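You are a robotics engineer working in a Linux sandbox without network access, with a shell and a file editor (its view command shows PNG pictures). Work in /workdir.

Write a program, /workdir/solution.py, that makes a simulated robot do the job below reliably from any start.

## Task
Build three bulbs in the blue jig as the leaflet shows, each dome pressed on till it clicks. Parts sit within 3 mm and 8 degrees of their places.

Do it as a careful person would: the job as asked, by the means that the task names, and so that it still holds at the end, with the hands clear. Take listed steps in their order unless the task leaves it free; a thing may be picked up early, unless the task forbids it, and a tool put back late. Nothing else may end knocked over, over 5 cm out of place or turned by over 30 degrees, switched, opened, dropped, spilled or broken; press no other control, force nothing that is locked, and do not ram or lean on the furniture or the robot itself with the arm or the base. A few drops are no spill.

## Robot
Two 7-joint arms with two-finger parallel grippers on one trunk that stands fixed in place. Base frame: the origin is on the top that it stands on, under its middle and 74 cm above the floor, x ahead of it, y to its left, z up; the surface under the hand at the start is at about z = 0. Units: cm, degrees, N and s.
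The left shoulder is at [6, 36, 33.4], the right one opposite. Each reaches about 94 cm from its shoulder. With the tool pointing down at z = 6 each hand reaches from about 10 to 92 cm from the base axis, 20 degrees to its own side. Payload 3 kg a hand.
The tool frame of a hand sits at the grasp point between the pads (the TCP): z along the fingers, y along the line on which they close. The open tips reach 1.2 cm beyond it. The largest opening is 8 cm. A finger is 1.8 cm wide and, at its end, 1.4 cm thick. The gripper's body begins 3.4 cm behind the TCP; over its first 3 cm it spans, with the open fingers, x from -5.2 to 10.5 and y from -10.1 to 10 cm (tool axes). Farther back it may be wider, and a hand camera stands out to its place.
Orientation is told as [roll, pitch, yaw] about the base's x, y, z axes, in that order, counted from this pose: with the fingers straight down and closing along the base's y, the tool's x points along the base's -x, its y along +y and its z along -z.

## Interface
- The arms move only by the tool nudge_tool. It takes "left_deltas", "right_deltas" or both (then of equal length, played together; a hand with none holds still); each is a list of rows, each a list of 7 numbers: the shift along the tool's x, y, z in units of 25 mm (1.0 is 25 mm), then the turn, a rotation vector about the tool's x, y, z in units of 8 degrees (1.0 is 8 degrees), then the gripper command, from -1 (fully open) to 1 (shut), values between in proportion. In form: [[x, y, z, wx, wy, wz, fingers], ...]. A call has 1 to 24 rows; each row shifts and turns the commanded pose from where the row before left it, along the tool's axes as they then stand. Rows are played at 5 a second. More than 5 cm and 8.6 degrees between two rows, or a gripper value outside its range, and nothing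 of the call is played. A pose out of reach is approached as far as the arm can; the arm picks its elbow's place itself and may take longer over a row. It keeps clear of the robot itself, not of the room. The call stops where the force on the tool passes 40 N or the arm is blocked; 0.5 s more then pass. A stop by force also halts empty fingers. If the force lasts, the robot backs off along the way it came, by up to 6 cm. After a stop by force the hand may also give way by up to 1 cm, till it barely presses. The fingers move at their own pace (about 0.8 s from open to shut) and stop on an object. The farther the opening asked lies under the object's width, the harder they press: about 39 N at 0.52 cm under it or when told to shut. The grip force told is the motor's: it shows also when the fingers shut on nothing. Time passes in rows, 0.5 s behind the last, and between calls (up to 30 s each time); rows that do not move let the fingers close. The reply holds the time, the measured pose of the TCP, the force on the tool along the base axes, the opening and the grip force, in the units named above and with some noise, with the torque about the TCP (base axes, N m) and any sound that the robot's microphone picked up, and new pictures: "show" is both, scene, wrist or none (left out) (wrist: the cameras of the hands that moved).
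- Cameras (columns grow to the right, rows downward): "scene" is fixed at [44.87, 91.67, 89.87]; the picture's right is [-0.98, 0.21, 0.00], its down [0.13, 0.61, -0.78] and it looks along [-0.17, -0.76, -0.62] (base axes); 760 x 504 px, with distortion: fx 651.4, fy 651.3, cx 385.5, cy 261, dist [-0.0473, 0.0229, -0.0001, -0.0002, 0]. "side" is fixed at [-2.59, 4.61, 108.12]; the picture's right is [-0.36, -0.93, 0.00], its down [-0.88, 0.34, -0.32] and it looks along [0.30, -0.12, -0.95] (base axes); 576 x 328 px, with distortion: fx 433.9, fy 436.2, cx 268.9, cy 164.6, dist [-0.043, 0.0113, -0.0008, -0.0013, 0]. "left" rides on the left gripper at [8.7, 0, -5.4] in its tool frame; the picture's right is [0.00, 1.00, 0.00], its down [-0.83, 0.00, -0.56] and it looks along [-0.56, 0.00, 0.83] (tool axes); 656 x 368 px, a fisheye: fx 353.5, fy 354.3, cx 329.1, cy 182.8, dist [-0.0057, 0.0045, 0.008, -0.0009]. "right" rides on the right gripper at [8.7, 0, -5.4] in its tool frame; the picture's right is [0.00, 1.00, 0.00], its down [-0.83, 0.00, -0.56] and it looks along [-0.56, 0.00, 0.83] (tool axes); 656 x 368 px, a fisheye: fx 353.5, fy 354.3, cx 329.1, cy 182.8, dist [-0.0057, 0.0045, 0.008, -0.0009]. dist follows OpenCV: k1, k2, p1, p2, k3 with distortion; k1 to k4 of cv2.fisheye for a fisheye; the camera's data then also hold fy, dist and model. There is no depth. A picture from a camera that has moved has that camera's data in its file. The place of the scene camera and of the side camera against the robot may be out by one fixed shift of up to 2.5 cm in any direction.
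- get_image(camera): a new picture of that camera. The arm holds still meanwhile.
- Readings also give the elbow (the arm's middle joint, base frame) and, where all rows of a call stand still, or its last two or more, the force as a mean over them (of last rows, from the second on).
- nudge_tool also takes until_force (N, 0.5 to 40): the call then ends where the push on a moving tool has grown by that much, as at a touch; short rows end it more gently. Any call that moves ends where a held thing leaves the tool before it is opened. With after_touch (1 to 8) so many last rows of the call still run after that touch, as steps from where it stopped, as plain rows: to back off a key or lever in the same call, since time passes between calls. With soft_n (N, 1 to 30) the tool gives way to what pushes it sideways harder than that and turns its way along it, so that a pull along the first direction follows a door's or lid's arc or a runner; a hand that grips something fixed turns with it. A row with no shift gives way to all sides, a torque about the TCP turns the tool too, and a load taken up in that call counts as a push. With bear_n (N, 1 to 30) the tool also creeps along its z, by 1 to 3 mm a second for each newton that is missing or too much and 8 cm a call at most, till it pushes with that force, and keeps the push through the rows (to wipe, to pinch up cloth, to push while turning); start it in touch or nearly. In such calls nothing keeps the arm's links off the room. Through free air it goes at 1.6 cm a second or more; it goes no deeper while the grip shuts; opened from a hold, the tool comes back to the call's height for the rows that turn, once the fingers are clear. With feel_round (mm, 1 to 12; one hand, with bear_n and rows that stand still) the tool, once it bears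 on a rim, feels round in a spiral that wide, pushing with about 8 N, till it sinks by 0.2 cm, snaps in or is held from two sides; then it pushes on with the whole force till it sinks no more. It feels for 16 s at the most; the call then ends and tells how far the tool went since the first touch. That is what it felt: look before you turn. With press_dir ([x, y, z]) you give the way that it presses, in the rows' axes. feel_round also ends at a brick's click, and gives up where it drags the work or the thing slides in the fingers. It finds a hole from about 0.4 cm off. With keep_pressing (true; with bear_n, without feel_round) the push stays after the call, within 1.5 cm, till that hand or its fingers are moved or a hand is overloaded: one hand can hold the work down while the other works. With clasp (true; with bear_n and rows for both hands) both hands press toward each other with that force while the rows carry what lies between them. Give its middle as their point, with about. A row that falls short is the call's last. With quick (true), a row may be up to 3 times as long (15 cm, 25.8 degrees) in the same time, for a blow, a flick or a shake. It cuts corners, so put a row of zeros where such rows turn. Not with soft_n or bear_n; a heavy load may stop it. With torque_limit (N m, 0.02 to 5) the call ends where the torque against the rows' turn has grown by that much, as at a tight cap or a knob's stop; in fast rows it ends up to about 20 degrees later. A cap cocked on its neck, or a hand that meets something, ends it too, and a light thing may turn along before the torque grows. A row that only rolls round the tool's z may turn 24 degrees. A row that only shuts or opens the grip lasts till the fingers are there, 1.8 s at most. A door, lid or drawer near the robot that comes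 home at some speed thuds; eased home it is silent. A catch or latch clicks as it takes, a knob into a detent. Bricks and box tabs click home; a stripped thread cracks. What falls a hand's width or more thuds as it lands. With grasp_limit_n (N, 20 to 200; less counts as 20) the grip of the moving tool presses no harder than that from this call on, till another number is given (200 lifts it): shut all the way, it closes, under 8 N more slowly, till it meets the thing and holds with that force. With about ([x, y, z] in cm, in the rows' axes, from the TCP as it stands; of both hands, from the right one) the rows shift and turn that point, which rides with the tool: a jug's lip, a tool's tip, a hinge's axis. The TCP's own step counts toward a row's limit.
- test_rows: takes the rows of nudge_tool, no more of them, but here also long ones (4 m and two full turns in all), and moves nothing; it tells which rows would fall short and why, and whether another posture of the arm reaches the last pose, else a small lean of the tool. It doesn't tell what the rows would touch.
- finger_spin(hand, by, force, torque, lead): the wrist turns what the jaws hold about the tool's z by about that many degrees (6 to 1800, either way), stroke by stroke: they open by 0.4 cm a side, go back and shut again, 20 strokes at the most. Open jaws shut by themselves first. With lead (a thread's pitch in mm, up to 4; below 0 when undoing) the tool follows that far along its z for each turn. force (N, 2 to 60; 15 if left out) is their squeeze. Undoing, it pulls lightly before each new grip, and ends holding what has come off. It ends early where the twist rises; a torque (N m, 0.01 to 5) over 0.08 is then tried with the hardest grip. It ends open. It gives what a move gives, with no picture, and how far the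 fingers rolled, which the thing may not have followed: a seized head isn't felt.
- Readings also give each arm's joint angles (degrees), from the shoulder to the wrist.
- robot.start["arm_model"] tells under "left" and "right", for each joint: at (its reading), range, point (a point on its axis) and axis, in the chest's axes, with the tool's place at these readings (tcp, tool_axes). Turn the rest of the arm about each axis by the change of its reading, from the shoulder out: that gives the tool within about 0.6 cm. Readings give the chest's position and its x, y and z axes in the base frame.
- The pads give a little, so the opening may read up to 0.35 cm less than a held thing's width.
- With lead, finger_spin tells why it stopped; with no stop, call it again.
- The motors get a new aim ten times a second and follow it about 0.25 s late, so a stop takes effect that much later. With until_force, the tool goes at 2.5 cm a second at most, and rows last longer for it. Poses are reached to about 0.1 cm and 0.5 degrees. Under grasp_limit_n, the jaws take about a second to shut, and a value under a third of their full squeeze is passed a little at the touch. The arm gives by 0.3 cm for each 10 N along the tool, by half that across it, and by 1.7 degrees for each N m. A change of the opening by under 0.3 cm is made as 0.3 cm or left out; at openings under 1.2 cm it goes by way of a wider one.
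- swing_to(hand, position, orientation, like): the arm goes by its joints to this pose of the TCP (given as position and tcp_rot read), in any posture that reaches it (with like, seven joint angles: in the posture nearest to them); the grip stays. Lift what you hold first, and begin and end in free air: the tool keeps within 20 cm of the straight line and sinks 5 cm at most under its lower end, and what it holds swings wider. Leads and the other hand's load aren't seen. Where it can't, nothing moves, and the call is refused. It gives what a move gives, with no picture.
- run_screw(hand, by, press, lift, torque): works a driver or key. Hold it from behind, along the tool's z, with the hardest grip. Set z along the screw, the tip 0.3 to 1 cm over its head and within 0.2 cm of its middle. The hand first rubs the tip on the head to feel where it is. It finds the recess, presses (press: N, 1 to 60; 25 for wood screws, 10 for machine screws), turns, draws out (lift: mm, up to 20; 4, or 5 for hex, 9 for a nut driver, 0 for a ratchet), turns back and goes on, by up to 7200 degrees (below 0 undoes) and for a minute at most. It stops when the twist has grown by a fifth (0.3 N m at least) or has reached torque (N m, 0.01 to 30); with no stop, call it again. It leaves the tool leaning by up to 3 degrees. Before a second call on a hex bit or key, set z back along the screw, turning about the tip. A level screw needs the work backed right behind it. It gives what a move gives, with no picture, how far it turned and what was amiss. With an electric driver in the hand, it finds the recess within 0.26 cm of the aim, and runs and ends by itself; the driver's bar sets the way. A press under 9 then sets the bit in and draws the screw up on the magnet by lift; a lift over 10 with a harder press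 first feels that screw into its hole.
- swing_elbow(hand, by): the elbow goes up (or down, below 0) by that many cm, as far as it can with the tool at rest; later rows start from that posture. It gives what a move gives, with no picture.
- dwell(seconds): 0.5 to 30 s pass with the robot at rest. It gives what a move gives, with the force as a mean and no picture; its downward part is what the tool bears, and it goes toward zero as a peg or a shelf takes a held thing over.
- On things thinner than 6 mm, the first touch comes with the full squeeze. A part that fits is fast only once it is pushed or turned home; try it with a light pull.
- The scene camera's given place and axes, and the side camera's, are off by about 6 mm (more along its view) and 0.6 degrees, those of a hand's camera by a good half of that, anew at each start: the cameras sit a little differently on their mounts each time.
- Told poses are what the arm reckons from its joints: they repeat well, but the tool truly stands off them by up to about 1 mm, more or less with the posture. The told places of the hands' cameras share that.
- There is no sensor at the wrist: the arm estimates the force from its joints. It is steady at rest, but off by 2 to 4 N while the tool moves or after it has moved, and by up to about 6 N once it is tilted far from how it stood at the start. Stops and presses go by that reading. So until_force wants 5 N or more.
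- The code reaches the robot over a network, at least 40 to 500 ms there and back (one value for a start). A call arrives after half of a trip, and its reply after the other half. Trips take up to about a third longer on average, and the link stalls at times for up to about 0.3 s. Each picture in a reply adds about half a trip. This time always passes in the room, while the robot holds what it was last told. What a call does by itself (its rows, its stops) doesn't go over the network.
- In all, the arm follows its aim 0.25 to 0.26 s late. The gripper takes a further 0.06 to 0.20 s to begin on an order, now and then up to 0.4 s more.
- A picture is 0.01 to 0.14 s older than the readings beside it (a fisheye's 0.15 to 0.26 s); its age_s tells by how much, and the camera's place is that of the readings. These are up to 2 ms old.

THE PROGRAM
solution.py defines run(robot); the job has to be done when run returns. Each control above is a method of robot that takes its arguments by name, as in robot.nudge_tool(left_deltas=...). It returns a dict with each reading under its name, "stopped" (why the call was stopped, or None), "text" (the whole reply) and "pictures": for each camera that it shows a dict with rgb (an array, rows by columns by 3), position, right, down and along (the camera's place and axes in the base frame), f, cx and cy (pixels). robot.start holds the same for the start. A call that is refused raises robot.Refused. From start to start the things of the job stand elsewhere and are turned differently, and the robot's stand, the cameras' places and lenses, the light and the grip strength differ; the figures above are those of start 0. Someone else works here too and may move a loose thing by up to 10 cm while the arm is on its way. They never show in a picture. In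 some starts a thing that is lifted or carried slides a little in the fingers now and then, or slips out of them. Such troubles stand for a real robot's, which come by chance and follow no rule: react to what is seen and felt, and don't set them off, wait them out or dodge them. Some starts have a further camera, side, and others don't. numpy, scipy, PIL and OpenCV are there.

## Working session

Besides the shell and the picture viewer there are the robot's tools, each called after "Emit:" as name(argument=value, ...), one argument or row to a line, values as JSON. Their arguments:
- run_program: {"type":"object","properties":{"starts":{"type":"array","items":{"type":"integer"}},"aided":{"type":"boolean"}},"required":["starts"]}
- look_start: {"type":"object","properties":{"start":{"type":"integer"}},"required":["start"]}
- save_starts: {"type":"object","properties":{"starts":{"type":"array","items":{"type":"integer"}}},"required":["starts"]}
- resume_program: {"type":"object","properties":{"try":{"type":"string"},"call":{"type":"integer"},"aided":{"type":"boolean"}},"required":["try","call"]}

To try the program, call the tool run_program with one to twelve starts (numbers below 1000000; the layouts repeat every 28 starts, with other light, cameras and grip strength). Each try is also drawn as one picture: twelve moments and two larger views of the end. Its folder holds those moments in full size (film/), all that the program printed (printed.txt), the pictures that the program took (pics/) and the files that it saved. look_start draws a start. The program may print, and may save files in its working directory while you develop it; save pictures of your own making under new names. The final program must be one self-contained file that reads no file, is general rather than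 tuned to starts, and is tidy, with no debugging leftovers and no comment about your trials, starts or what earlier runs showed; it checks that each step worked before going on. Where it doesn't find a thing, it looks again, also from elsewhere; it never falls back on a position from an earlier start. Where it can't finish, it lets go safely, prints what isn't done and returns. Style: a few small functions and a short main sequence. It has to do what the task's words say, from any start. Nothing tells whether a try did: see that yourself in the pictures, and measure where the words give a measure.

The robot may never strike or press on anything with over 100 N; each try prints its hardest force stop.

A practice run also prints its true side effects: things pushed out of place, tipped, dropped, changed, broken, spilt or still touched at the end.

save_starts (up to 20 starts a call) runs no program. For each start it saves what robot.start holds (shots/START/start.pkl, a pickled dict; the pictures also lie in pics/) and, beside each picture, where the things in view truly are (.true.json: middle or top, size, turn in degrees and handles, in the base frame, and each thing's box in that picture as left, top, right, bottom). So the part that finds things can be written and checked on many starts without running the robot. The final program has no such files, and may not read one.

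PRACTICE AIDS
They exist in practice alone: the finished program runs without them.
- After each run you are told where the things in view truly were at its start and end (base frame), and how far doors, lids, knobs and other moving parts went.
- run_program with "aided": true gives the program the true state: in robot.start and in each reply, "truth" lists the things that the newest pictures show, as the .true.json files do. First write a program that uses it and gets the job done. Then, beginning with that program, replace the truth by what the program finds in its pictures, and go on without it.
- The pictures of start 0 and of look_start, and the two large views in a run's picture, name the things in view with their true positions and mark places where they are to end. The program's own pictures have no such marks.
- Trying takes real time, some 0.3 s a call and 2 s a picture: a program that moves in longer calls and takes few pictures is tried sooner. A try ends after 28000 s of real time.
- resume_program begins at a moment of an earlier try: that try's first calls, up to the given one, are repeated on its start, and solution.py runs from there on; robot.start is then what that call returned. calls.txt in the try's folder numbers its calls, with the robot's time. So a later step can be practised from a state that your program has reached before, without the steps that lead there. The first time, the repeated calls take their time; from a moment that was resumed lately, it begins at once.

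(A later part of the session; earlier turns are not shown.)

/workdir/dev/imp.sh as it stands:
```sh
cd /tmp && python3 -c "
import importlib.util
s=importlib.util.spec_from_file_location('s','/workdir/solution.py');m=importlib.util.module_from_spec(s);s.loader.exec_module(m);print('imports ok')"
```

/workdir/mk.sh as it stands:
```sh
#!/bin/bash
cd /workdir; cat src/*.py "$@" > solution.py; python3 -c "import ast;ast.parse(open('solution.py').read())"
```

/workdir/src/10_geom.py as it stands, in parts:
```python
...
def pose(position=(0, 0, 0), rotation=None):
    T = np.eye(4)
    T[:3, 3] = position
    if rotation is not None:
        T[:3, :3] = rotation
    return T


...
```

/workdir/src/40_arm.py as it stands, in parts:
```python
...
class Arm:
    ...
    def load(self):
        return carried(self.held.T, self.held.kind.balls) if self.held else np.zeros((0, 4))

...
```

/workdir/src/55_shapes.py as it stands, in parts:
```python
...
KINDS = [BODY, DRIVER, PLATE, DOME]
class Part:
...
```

```bash
cd /workdir && ./mk.sh dev/log.py && bash dev/imp.sh && cat dev/log.py && cat dev/t_plan.py | head -60 && cat dev/x_flip.py
```

```text
imports ok


# ======== dev logging
import pickle, time, traceback, builtins
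np.set_printoptions(precision=2, suppress=True, linewidth=220)
LIMIT = 2000
_LOG = open('log.txt', 'w'); _ST = {'clock': 0, 'truth': None, 'n': 0, 'calls': 0, 'tag': []}; _T0 = time.time()
def log(*a): builtins.print('%4d %6.1f' % (_ST['calls'], _ST['clock']), '  ' * len(_ST['tag']), *a, file=_LOG, flush=True)
def fmt(a):
    if isinstance(a, Part): return '<%s %s yaw%.0f tilt%.1f m%.2f d%.0f>' % (a.kind.name, a.T[:3, 3], yaw_of(a.T[:3, 0]), tilt_of(a.T), a.match, a.distance)
    if isinstance(a, Kind): return a.name
    if isinstance(a, Stroke): return '<stroke %s %s %s %s>' % (a.arm.name, fmt(a.part), fmt(a.start), a.shift)
    if isinstance(a, Arm): return a.name
    if isinstance(a, Plan): return '<plan %s %s cost%.1f sock%s goal%s g%s>' % (a.arm.name, fmt(a.part), a.cost, a.socket, a.goal[:3, 3], rotvec(a.grasp.tool[:3, :3] @ DOWN).round())
    if isinstance(a, np.ndarray) and a.shape == (4, 4): return 'T%s%s' % (a[:3, 3], rotvec(a[:3, :3] if a[2, 2] > 0 else a[:3, :3] @ DOWN).round(1))
    if isinstance(a, (View, Bench)) or callable(a): return ''
    if isinstance(a, (list, tuple)): return '' if a and isinstance(a[0], (Arm, View)) else '[' + ' '.join(fmt(x) for x in a) + ']'
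    if isinstance(a, float): return '%.2f' % a
    return str(a)
def _wrap(name, enter):
    f = globals().get(name)
    if f is None: return
    def g(*a, **k):
        if enter: log(name, *[fmt(x) for x in a])
        _ST['tag'].append(name); t = time.process_time()
        try: r = f(*a, **k)
        except Stuck as e: log('STUCK', e); raise
        finally: _ST['tag'].pop()
        if r is not None or not enter: log('=' if enter else name + ' =', fmt(r), '(%.1fs)' % (time.process_time() - t) if time.process_time() - t > 3 else '')
        return r
    globals()[name] = g
for _n in 'find_jig calibrate search inspect pick set_down insert check recover put_aside drag'.split(): _wrap(_n, True)
for _n in 'fit_mount pocket_turn press'.split(): _wrap(_n, False)
_call = Arm.call
_TR = open('trace.txt', 'w'); _CALLS = open('calls.pkl', 'wb')
def _c(self, control, **a):
    q0 = self.joints
    if _ST['clock'] > LIMIT: raise SystemExit
    try: r = _call(self, control, **a)
    except Stuck as e:
        log('REFUSED', control, self.name, 'from', fmt(self.tool), q0, 'to', np.array(a.get('position')), np.array(a.get('like')), 'other', self.other.joints, 'w', self.width); raise
    _ST['calls'] += 1; _ST['clock'] = r.get('clock', _ST['clock'])
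    pickle.dump((control, a, {k: v for k, v in r.items() if k not in ('pictures', 'text')}), _CALLS); _CALLS.flush()
    rows = a.get(self.name + '_deltas')
    what = ('n%d g%.2f ' % (len(rows), 4 - 4 * rows[0][6]) + ' '.join('%s=%s' % (k[:5], v) for k, v in a.items() if 'deltas' not in k)) if rows else ('off%.0f' % np.abs(self.joints - a['like']).max() if 'like' in a else '')
    builtins.print('%4d %6.1f' % (_ST['calls'], _ST['clock']), '/'.join(_ST['tag'][-1:]), self.name[0], control[:5], what, fmt(self.tool), 'w%.2f' % self.width, 'F', self.told(self.name + '_ft_force').round(0), self.joints.round() if 'like' in a else '', str(r.get('stopped') or '')[:18], r.get('heard') or '', file=_TR, flush=True)
    if r.get('stopped') or r.get('heard'): log('!', str(r.get('stopped'))[11:17], str(r.get('stopped'))[30:70].replace('the force on the tool changed', 'F'), r.get('heard') or '', self.tool[:3, 3], 'w', self.width, 'foot %.2f' % (self.tool @ self.held.T)[2, 3] if self.held else '')
    if control == 'get_image':
        _ST['n'] += 1; tr = r.get('truth'); tr = tr['things'] if isinstance(tr, dict) else tr
        pickle.dump(dict(pic=r['pictures'][self.name], p=self.tool[:3, 3], R=self.tool[:3, :3], arm=self.name, w=self.width, truth=tr, q=self.joints, qo=self.other.joints,
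                         mount=self.mount, tag='/'.join(_ST['tag']), held=self.held and (self.held.kind.name, self.held.T)), open('v%03d.pkl' % _ST['n'], 'wb'))
        _ST['truth'] = tr
        log('pic', _ST['n'], self.name[0], fmt(self.tool))
    return r
Arm.call = _c
_run = run
def run(robot):
    try: _run(robot)
    except Exception: log(traceback.format_exc()); raise
    finally: log('real', time.time() - _T0, 'cpu', time.process_time())
_route = Arm.route
def _r2(self, goal, solids):
    try: return _route(self, goal, solids)
    except Stuck: log('NO ROUTE', self.name, self.joints, goal, self.chain.tool(np.array([self.joints, goal]))[:, :3, 3].ravel()); raise
Arm.route = _r2

def _true(kind, near):
    ts = [t for t in _ST['truth'] or [] if t['name'].endswith(kind.name)]
    t = min(ts, key=lambda t: np.linalg.norm(np.array(t['centre']) - near), default=None)
    return t
def _err(part, T):
    c = apply(T, part.kind.height / 2 * Z); t = _true(part.kind, c)
    if t is None: return np.full(3, np.nan), ''
    return c - t['centre'], 'tilt %.1f/%s yaw %.0f/%s' % (tilt_of(T), t.get('tilt'), yaw_of(T[:3, 0]), t.get('yaw'))
_refit = refit
def refit(view, bench, part):
    old = part.T; r = _refit(view, bench, part); e, n = _err(part, part.T)
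    log('REFIT', part.kind.name, r, 'moved', part.T[:3, 3] - old[:3, 3], 'err', e, n); return r
_mh = measure_held
def measure_held(arm, view):
    old = arm.held.T; _mh(arm, view); e, n = _err(arm.held, arm.tool @ arm.held.T); e0, _ = _err(arm.held, arm.tool @ old); _ST['he'] = e; _ST['R'] = arm.tool[:3, :3]
    log('HELD', arm.held.kind.name, 'm%.2f w%.2f' % (arm.held.match, arm.width), 'prior err', e0 @ _ST['R'], 'err', e @ _ST['R'], n)
_ms = measure_seat
def measure_seat(view, bench, socket, kind):
    r = _ms(view, bench, socket, kind); est = bench.seat(BODY, socket)[:3, 3] + r + 3.4 * Z
    t = _true(BODY, est) if bench.bulbs[socket] else None
    tc = np.array(t['centre']) if t else np.array([round(bench.jig[0, 3] - .2) + .2, round(bench.jig[1, 3]) - (socket - 1) * PITCH, 4.6])
    log('SEAT shift', r, 'err', (est - tc) @ _ST['R'], 'REL', (est - tc - _ST['he']) @ _ST['R']); return r
def _dump(name, arms, bench):
    P = lambda p: (p.kind.name, p.T, p.match, p.distance)
    pickle.dump(dict(jig=bench.jig,tray=bench.tray,fixed=bench.fixed,screens=bench.screens,seen=bench.seen,parts=[P(p) for p in bench.parts],bulbs=[[P(p) for p in b] for b in bench.bulbs],mounts=[a.mount for a in arms],failed=[a.failed for a in arms]),open(name,'wb'))
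_cp = choose_plan
def choose_plan(arms, bench, kind):
    _dump('last.pkl', arms, bench); t = time.process_time(); r = _cp(arms, bench, kind)
    if time.process_time() - t > 15: log('NOTE plan%.0fs' % (time.process_time() - t))
    return r
_fa = fit_all
def fit_all(arms, bench, kind):
    if kind is BODY:
        _dump('bench.pkl', arms, bench)
    log('=====', kind.name, [len(bench.loose(k)) for k in KINDS]); _fa(arms, bench, kind)
exec(open('/workdir/dev/lib.py').read()); exec(open('/workdir/dev/mock.py').read()); exec(open('/workdir/dev/truth.py').read())
KN={k.name:k for k in KINDS}
def load(s,name='bench'):
    f=sorted(glob.glob(f'/workdir/runs/*_start{s}/{name}.pkl'))[-1]
    d=pickle.load(open(f,'rb')); b=Bench()
    for k in 'jig tray fixed screens seen'.split(): setattr(b,k,d[k])
    b.origin=pose(b.jig[:3,3])
    b.parts=[Part(KN[n],T,m,dd) for n,T,m,dd in d['parts']]
    b.bulbs=[[Part(KN[n],T,m,dd) for n,T,m,dd in bu] for bu in d.get('bulbs',[[],[],[]])]
    if abs(b.fixed[4][1][0]-14.6)<.01: b.fixed[4:5]=[box(b.jig, (-12.5, 12.5), (-3, 3), (0, JIG_TOP)),*[drum(b.jig @ pose(x * X), 0.5, (0, 0.55)) for x in (-13.55, 13.55)]]
    b.fixed.append(box(b.jig, (-14.7, 14.7), (-1.15, 1.15), (0, 0.32)))
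    m=Mock(s); reading=dict(m.start)
    arms=L,R=Arm(m,reading,'left'),Arm(m,reading,'right'); L.other,R.other=R,L
    for a in arms: a.park(Bench().solids()); a.calibrated=True
    return arms,b,d
def desc(p): return '%s c%.1f s%s lean%.0f'%(p.arm.name[0],p.cost,p.socket if p.socket is not None else p.goal[:2,3].round(),np.degrees(np.arccos(-(p.part.T@p.grasp.tool)[2,2])))
if __name__=='__main__':
  for s in map(int,sys.argv[1:]):
    arms,b,d=load(s); out=[]; t0=time.process_time()
    for kind in KINDS:
      for _ in range(12):
        if not b.open_sockets(kind): break
        t=time.process_time()
        p=choose_plan(arms,b,kind); dt=time.process_time()-t; dt=' %.0fs'%dt if dt>8 else ''
        if p is None:
            part=b.loose(kind)[0]; out.append('FAIL %s%s%s socks%s'%(kind.name,part.middle[:2].round(),dt,b.open_sockets(kind))); b.parts.remove(part); k=b.open_sockets(kind)[0]; part.T=b.seat(kind,k); b.bulbs[k].append(part); continue
        lean=round(180-tilt_of(p.grasp.tool))
        out.append(p.part.kind.name[:2]+('' if p.socket is not None else '%s>%s'%(p.part.middle[:2].round(),p.goal[:2,3].round())).replace('.','').replace('  ',' ').replace('[ ','[')+p.arm.name[0].upper()+'%.0f'%p.cost+('/%d'%lean if lean else '')+dt)
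        p.part.T=p.goal; p.part.moved=True
        if p.socket is not None: b.parts.remove(p.part); p.part.T=b.seat(kind,p.socket); b.bulbs[p.socket].append(p.part)
    print(s%28,b.jig[1,3].round(),' '.join(out),'%.0fs'%(time.process_time()-t0),flush=True)

# ==== dev: stand a body on its head, forget it, then fit the bodies only
def _to(arms, bench, part, gs, rest):
    holds = [(arm, g) for arm in arms for g in gs if pick_posture(arm, bench, part, g)[0] is not None]
    goals = [(stood(rest, BODY, spot, a, 0), c) for spot, c in free_spots(arms, bench, part) for a in range(0, 360, 30)]
    plan = best_plan(bench, part, [(arm, g, goal, None, c) for arm, g in holds[:12] for goal, c in goals], 1)
    if plan: pick(bench, plan); carry(bench, plan); set_down(bench, plan)
    return plan
def _flip(arms, bench):
    for part in sorted(bench.loose(BODY), key=lambda p: p.upright - p.middle[0] / 100):
        inspect(arms, bench, part)
        if part.upright:
            if not _to(arms, bench, part, list(grasps(bench, part, 180, [35, -35, 45])), lying(Y, 72.5, 5.0, 2.5)): continue
            inspect(arms, bench, part)
        gs = [Grasp(BODY, inv(part.T) @ above(pose(apply(part.T, 1.4 * Z), pointing(yaw_of(part.T[:3, 2]) + a, l)), (finger_balls(0), 0.2)), 2.6, 2.4)
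              for a, l in ((0, 35), (0, 45), (180, -30), (180, -35))]
        rest = pose([0, 0, 0.3]) @ lying(Y, 168, 6.8, 0.6)
        if _to(arms, bench, part, gs, rest):
            bench.parts.remove(part); log('NOTE flipped'); return
_fa2 = fit_all
def fit_all(arms, bench, kind):
    if kind is not BODY: return
    try: _flip(arms, bench)
    except Stuck: log('NOTE flipfail'); recover(arms, bench)
    _fa2(arms, bench, kind)
LIMIT = 900
```

```bash
cd /workdir && cat src/70_plan.py
```

```text
# ---------------------------------------------------------------- planning how a part is carried

class Grasp:
    """A way to hold a part: the tool's pose in the part's frame."""

    def __init__(self, kind, tool, play, width=None):
        self.kind, self.tool = kind, tool
        self.width = width or (kind.width if kind is not DRIVER else np.abs(tool[:2, 1]) @ [1.6, 0.9])
        self.opening = min(self.width + play, 8.0)
        self.load = carried(inv(tool), kind.balls)
        self.by_edges = kind is DRIVER and self.width > 1.2


class Plan:
    """An arm, a part and a grasp, the part's goal (in a socket or on the top) and the postures above both ends."""

    def __init__(self, cost, arm, part, grasp, goal, socket, pick, place):
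        self.cost, self.arm, self.part, self.grasp = cost, arm, part, grasp
        self.goal, self.socket, self.pick, self.place = goal, socket, pick, place
        self.over = above_goal(goal @ grasp.tool, part.kind, goal, grasp.load)


class Stroke:
    """An arm that draws a part along with shut fingers: its posture, the tool's pose on the part, and the shift."""

    def __init__(self, cost, arm, part, posture, start, shift):
        self.cost, self.arm, self.part = cost, arm, part
        self.posture, self.start, self.shift = posture, start, shift


def grasps(bench, part, step, leans, play=2.1, over=0.2):
    """The grasps whose fingers close level and point downward, with their tips at least that far over the floor."""
    for angle, lean in grid(range(0, 360, step), leans):
        R, grip = pointing(angle, lean), part.kind.grip - abs(lean) / 60 * (part.kind is DRIVER)
        tcp = -0.6 * (part.kind.width < 2) * R[:, 2] * [1, 1, 0] + (grip + np.abs(R[2]) @ [0.9, 0, 1.2]) * Z
        T = part.T @ pose(tcp, R)
        if abs(T[2, 1]) < 0.2 and T[2, 2] < -0.45:
            short = bench.floor(part.middle) + over - lowest(carried(T, finger_balls(0)))
            yield Grasp(part.kind, inv(part.T) @ shifted(T, max(short, 0) * Z), play)


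def cap_grasps(bench, body, play):
    """The grasps that take a body by its cap when it lies or stands on its head."""
    tips = bench.floor(body.middle) + (4.4 if body.on_head else 0.2)
    for angle, lean in grid([0, 180], [45, -45, 55] if body.on_head else [0, 20, -20]):
        T = pose(apply(body.T, 1.6 * Z), pointing(yaw_of(body.T[:3, 1]) + 90 + angle, lean))
        yield Grasp(BODY, inv(body.T) @ above(T, (finger_balls(0), tips)), play, 2.4)


def shifting_grasps(bench, part):
    step, leans = 15, [0, 18, -18, 25, -25, 32, -32, 40, -40, 45, 50, 55, 60]
    if not part.upright:
        step, leans = 90, [25, 33, 40, 50, 60, -25, -33, -40, tilt_of(part.T), -tilt_of(part.T)]
    ways = [(2.1, 0.2)] if bench.margin == ROOMY else [(2.1, 0.2), (0.9, 0.2)] + [(0.9, 0.4)] * (not part.upright)
    found = [grasp for way in ways for grasp in grasps(bench, part, step, leans, *way)]
    if part.kind is BODY and not part.upright:
        found += cap_grasps(bench, part, ways[-1][0] + 0.5)
    return found


def above(T, *needs):
    """T raised till each of the sets of balls, given in the tool's frame, is over its height."""
    return shifted(T, max(height - lowest(carried(T, balls)) for balls, height in needs) * Z)


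def above_part(T):
    return above(T, (hand_balls(8), LOOSE_HEIGHT + TRAVEL_MARGIN))


def above_goal(T, kind, goal, load):
    under = goal[2, 3] + (0 if goal[2, 3] < 1 else 4.0 if kind is DRIVER else 1.9 if kind is BODY else 1.1)
    return above(T, (hand_balls(8), max(goal[2, 3] + kind.height + 1.0, LOOSE_HEIGHT)), (load, under + 1.7))


def room_on_way(T, top, hand, solids, load=np.zeros((0, 4))):
    """The least gap to the solids on the way straight up from T to top."""
    way = np.array([between(T, top, share) for share in np.linspace(0, 1, 5)])
    over_top = lowest(carried(T, hand[:len(PALM)])) - 0.1
    return min(clearance(carried(way, np.vstack([hand, load])), solids, 2.0).min(),
               over_top if over_top > TIGHT else -np.inf)


def visit(arm, T, top, hand, solids, margin, load=np.zeros((0, 4))):
    """The posture at top from which the tool can go straight down to T, and its cost."""
    room = room_on_way(T, top, hand, solids, load)
    if room < margin or clearance(carried(T, hand), arm.keep_out) < min(margin, 0):
        return None, np.inf
    q, cost = arm.posture([top, T], hand, solids, min(margin, 0))
    return q, cost + 1.5 * max(1.5 - room, 0) + (180 - tilt_of(T)) / 24


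def pick_posture(arm, bench, part, grasp):
    T = part.T @ grasp.tool
    return visit(arm, T, above_part(T), hand_balls(grasp.opening), bench.solids([part]), bench.margin)


def place_posture(arm, bench, part, grasp, goal, socket):
    T = goal @ grasp.tool
    solids = bench.solids([part] + ([] if socket is None else bench.bulbs[socket]))
    load = grasp.load[carried(T, grasp.load)[:, 2] > (0 if socket is None else 5.5)]
    top, hand = above_goal(T, part.kind, goal, grasp.load), hand_balls(min(grasp.width + 1.4, 8))
    return visit(arm, T, top, hand, solids, max(bench.margin, TIGHT), load)


def unhandiness(arm, T):
    """A quick guess at what the arm's posture costs with the tool at T."""
    out = T[:3, 3] - arm.base
    return (abs(wrap(yaw_of(-T[:3, 0]) - yaw_of(out))) / 120 + abs(np.hypot(*out[:2]) - 52) / 25
            + (180 - tilt_of(T)) / 24)


def risk(arm, part, grasp):
    """The cost of taking a driver askew or a body by its cap, and of a grasp like one that has failed."""
    missed = sum(other is arm and gap(T, part.T @ grasp.tool)[1] < 20 for other, T in part.missed)
    askew = (part.kind is DRIVER) * (abs(grasp.tool[0, 1]) + 3 * abs(grasp.tool[0, 1] * grasp.tool[1, 1]))
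    return askew + 3 * (grasp.width < part.kind.width / 2) + (4 * missed if missed < 2 else np.inf)


def best_plan(bench, part, options, enough=4, later=lambda goal: 0):
    """The cheapest of the first few options (arm, grasp, goal, socket, extra cost) that can be carried out."""
    def guess(option):
        arm, grasp, goal, _, extra = option
        return extra + unhandiness(arm, part.T @ grasp.tool) + unhandiness(arm, goal @ grasp.tool)

    picks, places, plans = {}, {}, []
    for arm, grasp, goal, socket, extra in sorted((option for option in options if option[-1] < np.inf), key=guess):
        if (arm, grasp) not in picks:
            picks[arm, grasp] = pick_posture(arm, bench, part, grasp)
        pick, pick_cost = picks[arm, grasp]
        if pick is None:
            continue
        key = arm, tuple((goal @ grasp.tool).round(2).flat)
        if key not in places:
            places[key] = place_posture(arm, bench, part, grasp, goal, socket)
        place, place_cost = places[key]
        if place is not None and later(goal) < np.inf:
            cost = pick_cost + place_cost + extra + later(goal) + np.abs(pick - place)[2:6].max() / 100
            plans.append(Plan(cost, arm, part, grasp, goal, socket, pick, place))
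            if sum(max(3 / max(plan.cost, 3), 0.15) for plan in plans) >= enough:
                break
    return min(plans, key=lambda plan: plan.cost, default=None)


def fitting_grasps(bench, part):
    """Sets of grasps for putting the part in: the plain ones first, then those for a socket near an arm's base."""
    leans = [10, -10, 18, -18, 25, -25, 32, -32]
    ways = [(180, [0]), (180, leans), (90, [0] + leans)] if part.kind is DRIVER else [(15, [0, 18, -18]), (15, leans)]
    return [list(grasps(bench, part, *way)) for way in ways if part.upright]


def plan_fitting(arms, bench, part, sockets, enough=4):
    """A plan that takes the part straight to one of the sockets."""
    def suits(holds, socket):
        goal = bench.seat(part.kind, socket)
        return any(place_posture(arm, bench, part, grasp, goal, socket)[0] is not None for grasp, arm in holds)

    turns = [0] if part.kind is DRIVER else [0, 180] if part.kind is BODY else range(0, 360, 30)
    sets = [list(product(found, [arm for arm in arms if arm.calibrated])) for found in fitting_grasps(bench, part)]
    options = []
    for socket in sockets:
        goals = [bench.seat(part.kind, socket) @ pose(rotation=turn(Z, angle)) for angle in turns]
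        for grasp, arm in next((holds for holds in sets if suits(holds, socket)), []):
            cost = risk(arm, part, grasp)
            options += [(arm, grasp, goal, socket, cost) for goal in goals]
    return best_plan(bench, part, options, enough)


def free_spots(arms, bench, part, count=10):
    """Places on the bare top with room round them, each with its cost."""
    spots = bench.jig[:3, 3] + grid(np.arange(-17, 18, 2), np.arange(-50, 51, 2), [0])
    solids = bench.solids([part]) + [drum(pose(arm.base), 14, (0, 20)) for arm in arms]
    solids.append(box(bench.jig, (-14, 14), (-5, 5), (0, 11)))
    room = clearance(np.stack([balls_of(spots + z * Z, 0) for z in (1, 6)], 1), solids, 10.0)
    off_reach = np.min([np.abs(np.linalg.norm(spots - arm.base, axis=1) - 52) for arm in arms], 0)
    cost = (10 - room) / 2 + off_reach / 20 + np.linalg.norm(spots - part.middle, axis=1) / 40
    cost[room < 4.5] = np.inf
    for _ in range(count):
        best = cost.argmin()
        if np.isfinite(cost[best]):
            yield spots[best], cost[best]
        cost[np.linalg.norm(spots - spots[best], axis=1) < 7] = np.inf


def plan_shifting(arms, bench, part, rest=np.eye(4), enough=4):
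    """A plan that sets the part down, upright or at rest as given, on a free spot from which it can go on."""
    holds = []
    for arm in arms:
        ranked = sorted(((arm, grasp, risk(arm, part, grasp)) for grasp in shifting_grasps(bench, part)),
                        key=lambda hold: hold[2] + unhandiness(arm, part.T @ hold[1].tool))
        holds += islice((hold for hold in ranked if pick_posture(arm, bench, part, hold[1])[0] is not None), 10)
    without, costs = bench.but(margin=ROOMY, parts=[other for other in bench.parts if other is not part]), {}

    def later(goal):
        there = Part(part.kind, goal)
        key = tuple((goal[:3, 3] if there.upright and part.kind is not DRIVER else goal).round(1).flat)
        if key not in costs:
            plan = (plan_fitting_later(arms, without, there) if there.upright
                    else plan_shifting(arms, without, there, enough=0))
            costs[key] = plan.cost if plan else np.inf
        return costs[key]

    goals = [(stood(rest, part.kind, spot, angle, 0), cost)
             for spot, cost in free_spots(arms, bench, part) for angle in range(0, 360, 30)]
    return best_plan(bench, part, [(arm, grasp, goal, None, cost + more) for arm, grasp, cost in holds
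                                   for goal, more in goals], enough, later)


def plan_freeing(arms, bench, part):
    """A plan that stands the part on a free spot, or else lays it where there is room to stand it up."""
    if part.on_head:
        for _ in range(12):     # being round, it may be thought of as turned any way
            part.T = part.T @ pose(rotation=turn(Z, 30))
            plan = plan_shifting(arms, bench, part, lying(Y, 90, 5.0, 2.85), 1)
            if plan:
                return plan
        return None
    plan = plan_shifting(arms, bench, part)
    if plan or part.upright:
        return plan
    return plan_shifting(arms, bench, part, shifted(part.T, -bench.floor(part.middle) * Z), 1)


def touching(point, R):
    """The tool's pose with the lowest edge of the shut fingers at the point."""
    return pose(point - R @ [0.9 * np.clip(-R[2, 0] * 10, -1, 1), 0, 1.2], R)


def plan_dragging(arms, bench, part):
    """A stroke that draws the part out of a place that is too tight for a grasp."""
    if part.kind.width > 2 and (part.upright or part.on_head):
        return None
    solids, hand, balls = bench.solids([part]), hand_balls(0), carried(part.T, part.kind.balls)
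    tops = balls[:, 2] + balls[:, 3]
    crown = np.r_[balls[tops > tops.max() - 0.1, :2].mean(0), tops.max()]
    starts = [touching(crown, pointing(*angles)) for angles in grid(range(0, 360, 15), [0, 20, -20, 35, -35, 50])]
    shifts = circle(5, 0, 12)
    room = clearance(balls_of(part.middle * [1, 1, 0] + 7 * Z + shifts, 0)[:, None], solids + arms[0].keep_out, 20.0)
    for shift in shifts[np.argsort(-room)[:5]]:
        if clearance(np.vstack([balls + [*(share * shift[:2]), 0.2, 0] for share in (0.3, 0.6, 1)]), solids) > 0:
            visits = [(*visit(arm, T, above_part(T), hand, solids, TIGHT), arm, T) for T in starts for arm in arms
                      if room_on_way(T, shifted(T, shift), hand, solids) > TIGHT]
            strokes = [Stroke(cost, arm, part, q, T, shift) for q, cost, arm, T in visits if q is not None]
            if strokes:
                return min(strokes, key=lambda stroke: stroke.cost)
    return None


def plan_fitting_later(arms, bench, part):
    """How the part could be fitted when its turn comes, with the bodies standing in the jig."""
    stage = KINDS.index(part.kind)
    later = bench.but(parts=[other for other in bench.parts if KINDS.index(other.kind) > stage],
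                      bulbs=[bulb or [Part(BODY, bench.seat(BODY, i))] for i, bulb in enumerate(bench.bulbs)])
    return plan_fitting(arms, later, part, [i for i, bulb in enumerate(bench.bulbs) if len(bulb) <= stage], 0)


def in_the_way(bench, parts, places):
    """The other parts that stand near these parts or places, the nearest first."""
    wanted = np.array([part.middle for part in parts] + places)
    away = {other: np.linalg.norm(wanted - other.middle, axis=1).min()
            for other in bench.parts if other not in parts and not other.moved}
    return [other for other in sorted(away, key=away.get) if away[other] < 14]


def plans_for(arms, bench, kind):
    """What might be done next to get a part of this kind into the jig, the most fitting first."""
    def freeing(parts):
        benches = [bench.but(margin=margin) for margin in (ROOMY, TIGHT, GRAZING)]
        return (plan_freeing(arms, narrow, part) for narrow in benches for part in parts)

    yield from (plan_dragging(arms, bench, part) for part in bench.parts if len(part.missed) > 3)
    for part in bench.parts if kind is BODY else []:        # what the bodies would box in is taken away beforehand
        near = (np.abs(apply(inv(bench.jig), part.middle)[:2]) < [PITCH + 18, 18]).all()
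        if part.kind is not BODY and near and not plan_fitting_later(arms, bench, part):
            yield from freeing([part])
            yield from freeing(in_the_way(bench, [part], []))
            yield plan_dragging(arms, bench, part)
    sockets = bench.open_sockets(kind)
    parts = sorted(bench.loose(kind), key=lambda part: np.linalg.norm(part.middle - bench.jig[:3, 3]))
    yield from (plan_fitting(arms, bench, part, sockets) for part in parts)
    yield from freeing(parts + in_the_way(bench, parts, [bench.seat(BODY, i)[:3, 3] for i in sockets]))
    yield from (plan_dragging(arms, bench, part) for part in parts)


def choose_plan(arms, bench, kind):
    return next(filter(None, plans_for(arms, bench, kind)), None)
```

```bash
cd /workdir && tail -32 runs/029_start188/log.txt | cut -c1-200; tail -5 runs/029_start188/calls.txt | cut -c1-200; cat src/75_look.py src/65_bench.py
```

```text
 270  506.8      pic 48 r T[51.77  1.7  28.29][-11.7  32.8  38.5]
 270  506.8  search   [body] [ 29.18 -23.01   0.  ] 36 
 273  513.5    pic 49 r T[ 34.8  -21.04  28.31][-8.1 33.7 26.7]
 276  517.5    pic 50 r T[ 44.66 -14.43  28.27][-8.7 33.4 28.3]
 279  522.3    pic 51 r T[ 17.46 -13.79  28.27][-18.7  30.6  60.9]
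 282  528.9    pic 52 r T[ 18.83 -50.67  28.28][ 14.6  32.2 -47.3]
 285  532.7    pic 53 r T[30.88 -9.45 28.22][-14.2  32.4  45.5]
 288  536.6    pic 54 r T[ 49.37 -54.65  28.25][  7.   33.7 -22.5]
 292  541.7    pic 55 r T[50.96 -6.19 28.24][-10.1  33.4  32.7]
 295  546.7    pic 56 r T[ 33.18 -51.07  28.27][  8.7  33.6 -28.1]
 298  550.7    pic 57 r T[ 33.07 -28.89  28.28][-4.3 34.  14.3]
 301  555.9    pic 58 r T[ 7.74 14.54 28.22][  8.1  33.6 -27.1]
 305  560.9    pic 59 r T[49.51 22.17 28.25][ 10.1  33.5 -32.5]
 308  566.3    pic 60 r T[ 52.39 -19.98  28.27][-13.9  32.4  45.2]
 313  576.7    pic 61 r T[ -7.12 -22.88  27.26][-47.3  13.1 110.9]
 318  585.8    pic 62 r T[30.23 25.18 28.26][-11.7  32.8  39.1]
 318  585.8  search   [body] [ 29.18 -23.01   0.  ] 30 
 321  591.0    pic 63 r T[ 41.92 -17.33  18.72][-14.   57.   25.2]
 324  594.5    pic 64 r T[45.01 -7.25 19.63][-30.9  39.8  19.7]
 327  599.1    pic 65 r T[ 36.27 -34.3   18.71][-1.6 58.2  2.8]
 330  603.7    pic 66 r T[19.42 -5.24 18.76][-33.6  51.5  60.1]
 333  608.0    pic 67 r T[ 40.55 -45.3   22.19][  1.3  10.2 -15.2]
 336  612.9    pic 68 r T[13.55 -0.48 22.19][-6.9  8.5 77.6]
 340  620.3    pic 69 r T[ 20.43 -56.64  19.6 ][ 11.2  52.8 -72.8]
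 344  626.6    pic 70 r T[50.75  0.37 19.61][-32.6  38.8  23.8]
 348  635.6    pic 71 r T[ 22.3  -74.3   18.75][ 33.9  51.1 -60.9]
 352  643.0    pic 72 r T[  8.15 -17.15  19.58][-18.4  52.7  86.8]
 355  646.5    pic 73 r T[28.62 14.33 22.19][-6.1  9.2 65.6]
 358  650.1    pic 74 r T[37.67 -7.84 18.81][-21.1  55.6  38.1]
 361  653.5    pic 75 r T[ 47.65 -18.26  21.3 ][-22.5  19.4   7.2]
 364  657.9    pic 76 r T[46.26 17.7  22.19][-4.7  9.3 53.2]
 366  664.9  real 739.9182126522064 cpu 125.046746716
362 656.9 s swing_to
363 657.9 s dwell
364 658.0 s get_image
365 662.0 s swing_to
366 664.9 s swing_to
# ---------------------------------------------------------------- looking round

def go(arm, bench, q, T):
    arm.other.park(bench.solids())
    arm.travel(q, bench.solids(), T)


def from_above(swivel, tilt, R):
    return abs(swivel) / 120 + abs(tilt) / 12


def look_at(arms, bench, point, distance, dislike=from_above):
    """A picture of the point by the arm that can take it best, or None."""
    point = np.array(point, float)
    options = [(*arm.viewpoint(point, distance, bench.solids(), dislike), arm) for arm in arms]
    for _, q, T, arm in sorted(options, key=lambda option: option[0] + option[3].parked):
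        if q is not None:
            try:
                go(arm, bench, q, T)
            except Stuck:
                continue
            view = arm.look()
            arm.hide_robot(view)
            return view
    return None


def find_jig(arms, bench):
    """Looks along the bench for a blue oblong, and makes sure of it from right above."""
    views = []
    for y, distance in ((-20, 55), (10, 50), (-45, 50), (-20, 42), (40, 50), (-70, 50)):
        views += filter(None, [look_at(arms, bench, [30, y, 0], distance)])
        jig, score = guess_jig(views)
        view = score > 0.3 and look_at(arms, bench, jig[:3, 3], 42)
        if view:
            views.append(view)
            jig, match = fit_jig(view, guess_jig([view])[0], [1, 1, 0.5, 0.5, 0.5, 3], (10, 6, 4, 3, 2))
            if match > 0.7:
                return bench.set_jig(jig)
    raise Stuck('the jig was not found')


def calibrate(arm, bench, swivels):
    """Learns from pictures of the jig how the hand's camera sits, and where the jig is."""
    views = []
    for wanted, distance in zip(swivels, (20, 27, 20)):
        def dislike(swivel, tilt, R):
            return abs(swivel - wanted) / 30 + np.degrees(np.arccos(-R[2, 2])) / 15

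        tries = (look_at([arm], bench, apply(bench.jig, 2 * Z), distance + more, dislike) for more in (0, 8, 20))
        views += islice(filter(None, tries), 1)
    views = [view for view in views if view.shows(view.project(apply(bench.jig, grid([-9, 9], [0], [2])))).any()]
    if views:
        mount, jig, match = fit_mount(views, bench.jig)
        if match > 0.6:
            arm.mount, arm.calibrated = mount, True
            bench.set_jig(jig)


def survey(arms, bench):
    """Finds the jig, the things round it and the parts."""
    find_jig(arms, bench)
    for swivels in ((-90, 0, 90), (-45, 20, 60)):
        for arm in sorted(arms, key=lambda arm: -abs(bench.jig[1, 3] - arm.base[1])):
            if not arm.calibrated:
                calibrate(arm, bench, swivels)
    points = [(x, bench.jig[1, 3] + y, 0) for x, y in ((18, -36), (40, -36), (40, 0), (18, 0), (18, 40), (40, 40))]
    views = list(filter(None, (look_at(arms, bench, point, 42) for point in points)))
    bench.find_fixtures(views)
    for view in views:
        bench.notice(view)
    search(arms, bench, KINDS, bench.jig[:3, 3], 36)


def search(arms, bench, kinds, near, distance, dislike=from_above):
    """Looks at what has not been seen, the nearest first, till no part of these kinds is missing."""
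    robot = [*MAST[:1], *(drum(pose(arm.base), 9, (0, 9)) for arm in arms)]
    wanted = bench.within(CELLS) & (clearance(balls_of(CELLS.reshape(-1, 3), 0)[:, None], robot + bench.fixed)
                                    > 0).reshape(CELLS.shape[:2])
    remote = np.linalg.norm(CELLS - near, axis=-1)
    for _ in range(14):
        wanted &= ~bench.seen
        need = cv2.GaussianBlur(wanted.astype(np.float32), (0, 0), 7) * wanted
        if need.max() < 0.1 or all(bench.missing(kind) <= 0 for kind in kinds):
            return
        point = CELLS.reshape(-1, 3)[((need > 0.1) * (need + 0.3) / (remote + 15)).argmax()]
        wanted &= np.linalg.norm(CELLS - point, axis=-1) > 7
        view = look_at(arms, bench, point, distance, dislike)
        if view:
            bench.notice(view)


def search_anew(arms, bench, kind, near):
    """Goes over the whole bench for a part that is missing, and then once more from the side.

    Where there seem to be too many of another kind, it may have been taken for one of them."""
    for distance, slant in ((36, 0), (30, 24), (28, 0)):
        for part in sorted(bench.parts, key=lambda part: np.linalg.norm(part.middle - near)):
            if bench.missing(kind) > 0 > bench.missing(part.kind) and part in bench.parts and not part.inspected:
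                with suppress(Stuck):
                    inspect(arms, bench, part)
        if bench.missing(kind) > 0:
            bench.seen[:] = False
            search(arms, bench, [kind], near, distance, lambda swivel, tilt, R: from_above(swivel, tilt - slant, R))


def inspect(arms, bench, part):
    """Takes a close look at a loose part, and forgets it if it isn't there."""
    def dislike(swivel, tilt, R):
        return abs(swivel) / 120 + (abs(tilt - 24) / 10 if part.kind is DRIVER else tilt / 12 + 3 * (tilt > 20))

    for distance in (16, 21, 26, 33, 42)[part.kind is not BODY or not part.upright:]:
        view = look_at(arms, bench, part.middle, distance, dislike)
        if view is None:
            continue
        part.distance = np.inf
        bench.notice(view)
        if part not in bench.parts:
            raise Stuck(f'the {part.kind.name} is gone')
        part.inspected = np.isfinite(part.distance)
        if part.inspected and part.kind is BODY and part.upright:
            angle = pocket_turn(view, part.T)
            part.T, part.inspected = part.T @ pose(rotation=turn(Z, angle or 0)), angle is not None
        if part.inspected:
            return
    bench.parts.remove(part)
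    raise Stuck(f"the {part.kind.name} can't be made out")
# ---------------------------------------------------------------- what is known of the bench

REACH_ALONG = 58        # the job's things lie within this distance to either side of the jig
WALL = 44               # and the wall stands this far behind it
CEILING = 90            # the arms keep under this height
ROOMY, TIGHT, GRAZING = 0.35, 0.05, -0.4        # gaps between a hand at work and the outlines of the things round it
CELLS = grid(MAP_X, MAP_Y, [1.5]).reshape(len(MAP_X), len(MAP_Y), 3)


def bare(view):
    return ramp(np.abs(view.grey - 80), 45, 25) * ramp(np.abs(view.blue), 0.08, 0.04)


def guess_jig(views):
    blue = mosaic(views, lambda view: ramp(view.blue, 0.07, 0.14), JIG_TOP)
    return find_oblong(blue, mosaic(views, bare, 0.5), (12.45, 2.97), range(-180, 0, 5))


class Bench:
    def __init__(self):
        self.jig = self.tray = None
        self.origin = pose([24, 0, 0])      # the base's axes at the jig; till it is found, as near as it may be
        self.fixed = [level(13), self.across(14, 27.5)]     # till more has been seen
        self.screens = []           # corners of things that hide the top
        self.parts = []             # the loose ones
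        self.bulbs = [[], [], []]   # the parts that sit in each socket
        self.unchecked = None       # the plan by which a part was put in that has still to be checked
        self.seen = np.zeros(CELLS.shape[:2], bool)
        self.margin = ROOMY

    def but(self, **changes):
        other = copy(self)
        vars(other).update(changes)
        return other

    def set_jig(self, T):
        first, self.origin = self.jig is None, pose(T[:3, 3] * [1, 1, 0])
        self.jig = self.origin @ pose(rotation=turn(Z, yaw_of(T[:3, 0])))
        if first:
            self.fixed = [level(LOOSE_HEIGHT), self.across(14, 27.5), *self.surroundings()]

    def across(self, behind, height, span=(-200, 200)):
        """All that lies farther than this behind the jig, up to the height."""
        return box(self.origin, (behind, 90), span, (0, height))

    def surroundings(self):
        """Room for whatever stands beyond the job's own stretch of the bench."""
        spans = (-200, -REACH_ALONG - 6), (REACH_ALONG + 6, 200)
        return [self.across(behind, height, span) for span in spans for behind, height in ((-14, 13), (19, 27.5))]

    def find_fixtures(self, views):
        near = np.abs(CELLS[..., 1] - self.jig[1, 3]) < REACH_ALONG - 15
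        self.fixed = [*self.surroundings(), box(self.jig, (-12.5, 12.5), (-3, 3), (0, JIG_TOP)),
                      box(self.jig, (-14.7, 14.7), (-1.15, 1.15), (0, 0.32))]
        self.fixed += [drum(self.jig @ pose(x * X), 0.5, (0, 0.55)) for x in (-13.55, 13.55)]
        self.fixed += [drum(self.jig @ pose(i * PITCH * X), 1.8, (0, 3.1)) for i in (-1, 0, 1)]

        white = mosaic(views, whiteness, 0.3)
        foot, score = find_oblong(white, 1 - white, (21, 1.2), np.arange(-120, -60, 1.5), near, open_back=True)
        if score > 0.6:
            board = foot @ pose(-1.2 * Y, turn(X, -36))
            self.fixed += [box(board, (-21.7, 21.7), (-0.5, 9), (0, 33.2)), box(foot, (-21.7, 21.7), (6, 21), (0, 10))]
            self.screens.append(np.vstack([apply(board, grid([-22, 22], [-0.3], [0, 33])),
                                           apply(foot, grid([-22, 22], [21], [0]))]))
        else:
            self.fixed.append(self.across(19, 27.5))

        dark = mosaic(views, lambda view: ramp(view.grey, 95, 45) * ramp(np.abs(view.blue), 0.08, 0.04), 0.6)
        tray, score = find_oblong(dark, (1 - dark) * mosaic(views, bare, 0.6), TRAY_HALF, range(-180, 0, 3), near)
        if score > 0.12:
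            self.tray = tray = fit_tray(views, tray)
            self.fixed.append(box(tray, *np.outer(TRAY_HALF + 0.1, [-1, 1]), (0, TRAY_TOP)))
            for x in (-7.7, 0, 7.7):
                self.fixed += [drum(tray @ pose([x, -4, 0]), 1.9, (0, 2.5)),
                               box(tray, (x - 1.2, x + 1.2), (3.8, 5.6), (0, 1.6))]

        red = mosaic(views, lambda view: ramp(view.red, 0.15, 0.25), 3) > 0.5
        labels, count = ndimage.label(ndimage.binary_opening(red & (np.abs(CELLS[..., 0] - 25) < 25), iterations=3))
        for i in range(count):
            centre, size, angle = cv2.minAreaRect(CELLS[labels == i + 1, :2].astype(np.float32))
            spans = np.outer(np.add(size, 1.5), [-0.5, 0.5])
            self.fixed.append(box(pose([*centre, 0], turn(Z, angle)), *spans, (0, 3.1)))

    def on_tray(self, point):
        return self.tray is not None and (np.abs(apply(inv(self.tray), point)[:2]) < TRAY_HALF).all()

    def floor(self, point):
        if (np.abs(apply(inv(self.jig), point)[:2]) < [12.45, 2.97]).all():
            return JIG_TOP
        return TRAY_TOP * self.on_tray(point)

    def within(self, points):
        return (np.abs(points - self.jig[:3, 3] + 3 * X)[..., :2] < [31, REACH_ALONG]).all(-1)

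    def solids(self, without=()):
        parts = [part for part in sum(self.bulbs, self.parts) if part not in without]
        room = [self.across(WALL, 150), box(pose(), (-90, 120), (-200, 200), (CEILING, 200))]
        return room + MAST + self.fixed + [solid for part in parts for solid in part.solids]

    def seat(self, kind, socket):
        """Where a part belongs. The driver's board is toward the robot, and all else goes by the body."""
        if self.bulbs[socket]:
            return self.bulbs[socket][0].T @ pose((kind.seat - BODY.seat) * Z)
        return self.jig @ pose([(socket - 1) * PITCH, 0, kind.seat])

    def open_sockets(self, kind):
        return [i for i, bulb in enumerate(self.bulbs) if len(bulb) == KINDS.index(kind)]

    def loose(self, kind):
        return [part for part in self.parts if part.kind is kind]

    def missing(self, kind):
        return sum(len(bulb) <= KINDS.index(kind) for bulb in self.bulbs) - len(self.loose(kind))

    def notice(self, view):
        """Brings the list of loose parts up to date with a picture."""
        for corners in self.screens + [part.hull for bulb in self.bulbs for part in bulb]:
            view.hide(corners)
        rows, columns = view.grey.shape
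        ground = view.on_level(grid(range(rows), range(columns))[:, ::-1].reshape(rows, columns, 2), 2.0)
        allowed = self.within(ground) & (view.hidden == 0) & (unit(view.eye - ground)[..., 2] > 0.64)
        found = find_white_parts(view, allowed, self.floor) + find_drivers(view, allowed, self.floor)
        found = [part for part in found if view.shows(view.project(part.hull)).mean() > 0.75]
        for part in found:
            view.hide(part.hull)

        def plain(points):
            round_them = view.shows(view.project(points[..., None, :] + circle(2.5, 0, 8))).all(-1)
            return round_them & (unit(view.eye - points)[..., 2] > 0.75)

        self.seen |= plain(CELLS) & (np.linalg.norm(view.eye - CELLS, axis=-1) < 52)
        for old in list(self.parts):
            room = 1.5 if old.kind is DRIVER else 3.5
            new = min((p for p in found if (p.kind is DRIVER) == (old.kind is DRIVER)),
                      key=lambda p: np.linalg.norm(p.middle - old.middle), default=None)
            if new and np.linalg.norm(new.middle - old.middle) < room:
                found.remove(new)
                if new.distance < max(old.distance, 30):
                    old.update(new)
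            elif plain(old.middle) and np.linalg.norm(old.middle - view.eye) < max(old.distance, 35):
                self.parts.remove(old)
        self.parts += found
```

```bash
cd /workdir && awk '$1>=205 && $1<=232' runs/029_start188/log.txt | cut -c1-190; python3 -c "
import pickle
d=pickle.load(open('runs/029_start188/last.pkl','rb'))
print([(p[0],p[1][:3,3].round(1)) for p in d['parts']]); print([[p[0] for p in b] for b in d['bulbs']])"
```

```text
 206  371.3      pic 33 r T[19.49 12.29 28.24][-5.4 33.9 18.2]
 209  377.0      pic 34 r T[42.16 20.5  28.26][-8.5 33.4 28.4]
 209  377.0  inspect   <body [25.25 21.84  0.96] yaw36 tilt72.0 m0.79 d39>
 212  391.3    pic 35 r T[32.34 27.28 14.27][-11.8  32.8  38.1]
 212  391.3  pick  <plan right <body [25.19 21.77  0.88] yaw36 tilt71.9 m0.75 d23> cost18.3 sockNone goal[11.68 17.71  0.88] g[-106.    0.  146.]>
 217  408.9    pic 36 r T[26.43 22.63 10.2 ][   0.1    0.2 -144. ]
 217  408.9    REFIT body True moved [-0.    0.01 -0.03] err [ 0.01 -0.02 -0.12] tilt 72.5/72 yaw 36/147.0
 221  417.8    ! row 6   the held thing left the tool; the comma  [26.43 22.63 10.15] w 0.45 foot 9.56
 221  417.8    STUCK the body has slipped out of the fingers
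 221  417.8  recover  
 223  420.3    search   [body driver plate dome] [26.43 22.63 10.15] 36
 229  433.2      pic 37 l T[29.31 19.75 28.34][ 10.4  33.3 -33.9]
 232  436.8      pic 38 l T[49.93 23.4  28.31][  4.9  34.3 -15.6]
[('dome', array([  3.5, -63.3,   0. ])), ('dome', array([ 44.4, -50.5,   0. ])), ('plate', array([ 30. , -49.9,  -0. ])), ('plate', array([ 26.6, -72.3,  -0. ])), ('dome', array([ 14.6, -16.9,   0. ])), ('driver', array([37.8,  7.6,  0. ])), ('driver', array([24.3,  1.4,  0.6])), ('driver', array([39.3, -5.5,  0. ])), ('plate', array([46.1, 21. , -0. ])), ('dome', array([26.7, 22.6, -0. ]))]
[['body'], [], ['body']]
```

```bash
cd /workdir && cat > dev/mk_resume.py <<'EOF'
import pickle,sys,base64
d=pickle.load(open(sys.argv[1],'rb'))
blob=base64.b64encode(pickle.dumps(d)).decode()
open('/workdir/dev/x_resume.py','w').write('''
import base64
_D = pickle.loads(base64.b64decode(%r))
def survey(arms, bench):
    KN={k.name:k for k in KINDS}
    for k in 'jig tray fixed screens seen'.split(): setattr(bench,k,_D[k])
    bench.origin=pose(bench.jig[:3,3]*[1,1,0])
    bench.parts=[Part(KN[n],T,m,dd) for n,T,m,dd in _D['parts']]
    bench.bulbs=[[Part(KN[n],T,m,dd) for n,T,m,dd in bu] for bu in _D['bulbs']]
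    for a,m in zip(arms,_D['mounts']): a.mount=m; a.calibrated=True
_w=withdraw
def withdraw(arms,bench):
    if bench.jig is None: survey(arms,bench)
    _w(arms,bench)
_fa3=fit_all
def fit_all(arms,bench,kind):
    if kind in %s: _fa3(arms,bench,kind)
LIMIT=3000
''' % (blob, sys.argv[2]))
EOF
python3 dev/mk_resume.py runs/029_start188/last.pkl '[BODY]' && ./mk.sh dev/log.py dev/x_resume.py && bash dev/imp.sh
```

```text
imports ok
```

Emit:
resume_program(
  try="029_start188",
  call=226,
  aided=true,
)

```text
start 188: the program crashed; ended at 428 s after 0 calls; force stops 0; side effects: bulb body is still touched; picture: runs/030_start188/film.png
truly, at the start (base frame, cm): bulb body middle [21.9, 19.1, 3.4], turned 178.0 degrees; bulb driver middle [37.8, 7.6, 1.5], turned 46.0 degrees; diode plate middle [30.0, -49.9, 0.7], turned 4.0 degrees; bulb body middle [39.4, -27.6, 3.4], turned -104.0 degrees; bulb driver middle [39.4, -5.6, 1.5], turned 89.0 degrees; diode plate middle [18.1, -28.7, 0.7], turned -106.0 degrees; bulb body middle [15.4, 5.7, 3.4], turned -112.0 degrees; bulb driver middle [24.4, 1.4, 2.1], turned -107.0 degrees; diode plate middle [26.6, -72.3, 0.7], turned -180.0 degrees; opal dome middle [14.6, -16.8, 2.1], turned -165.0 degrees; opal dome middle [44.5, -50.5, 2.1], turned 110.0 degrees; leaflet middle [60.4, -10.5, 13.3], turned -85.0 degrees
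truly, at the end (base frame, cm): bulb body middle [16.0, -93.2, 50.4], turned 126.0 degrees; bulb driver middle [37.8, 7.6, 1.5], turned 46.0 degrees; diode plate middle [30.0, -49.9, 0.7], turned 4.0 degrees; bulb body middle [29.2, -14.2, 4.6], turned -90.0 degrees; bulb driver middle [39.4, -5.6, 1.5], turned 89.0 degrees; diode plate middle [46.1, 21.1, 0.7], turned -105.0 degrees; bulb body middle [29.2, -31.8, 4.6], turned 91.0 degrees; bulb driver middle [24.4, 1.4, 2.1], turned -107.0 degrees; diode plate middle [26.6, -72.3, 0.7], turned -180.0 degrees; opal dome middle [14.6, -16.8, 2.1], turned -165.0 degrees; opal dome middle [44.5, -50.5, 2.1], turned 110.0 degrees; leaflet middle [60.0, 63.0, 13.3], turned -90.0 degrees
Traceback (most recent call last):
  File "solution.py", line 2224, in run
    try: _run(robot)
         ~~~~^^^^^^^
  File "solution.py", line 2155, in run
    arms = left, right = Arm(robot, reading, 'left'), Arm(robot, reading, 'right')
                         ~~~^^^^^^^^^^^^^^^^^^^^^^^^
  File "solution.py", line 410, in __init__
    self.camera = inv(self.tool) @ View(reading['pictures'][name]).told
                                        ~~~~~~~~~~~~~~~~~~~^^^^^^
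KeyError: 'left'
```

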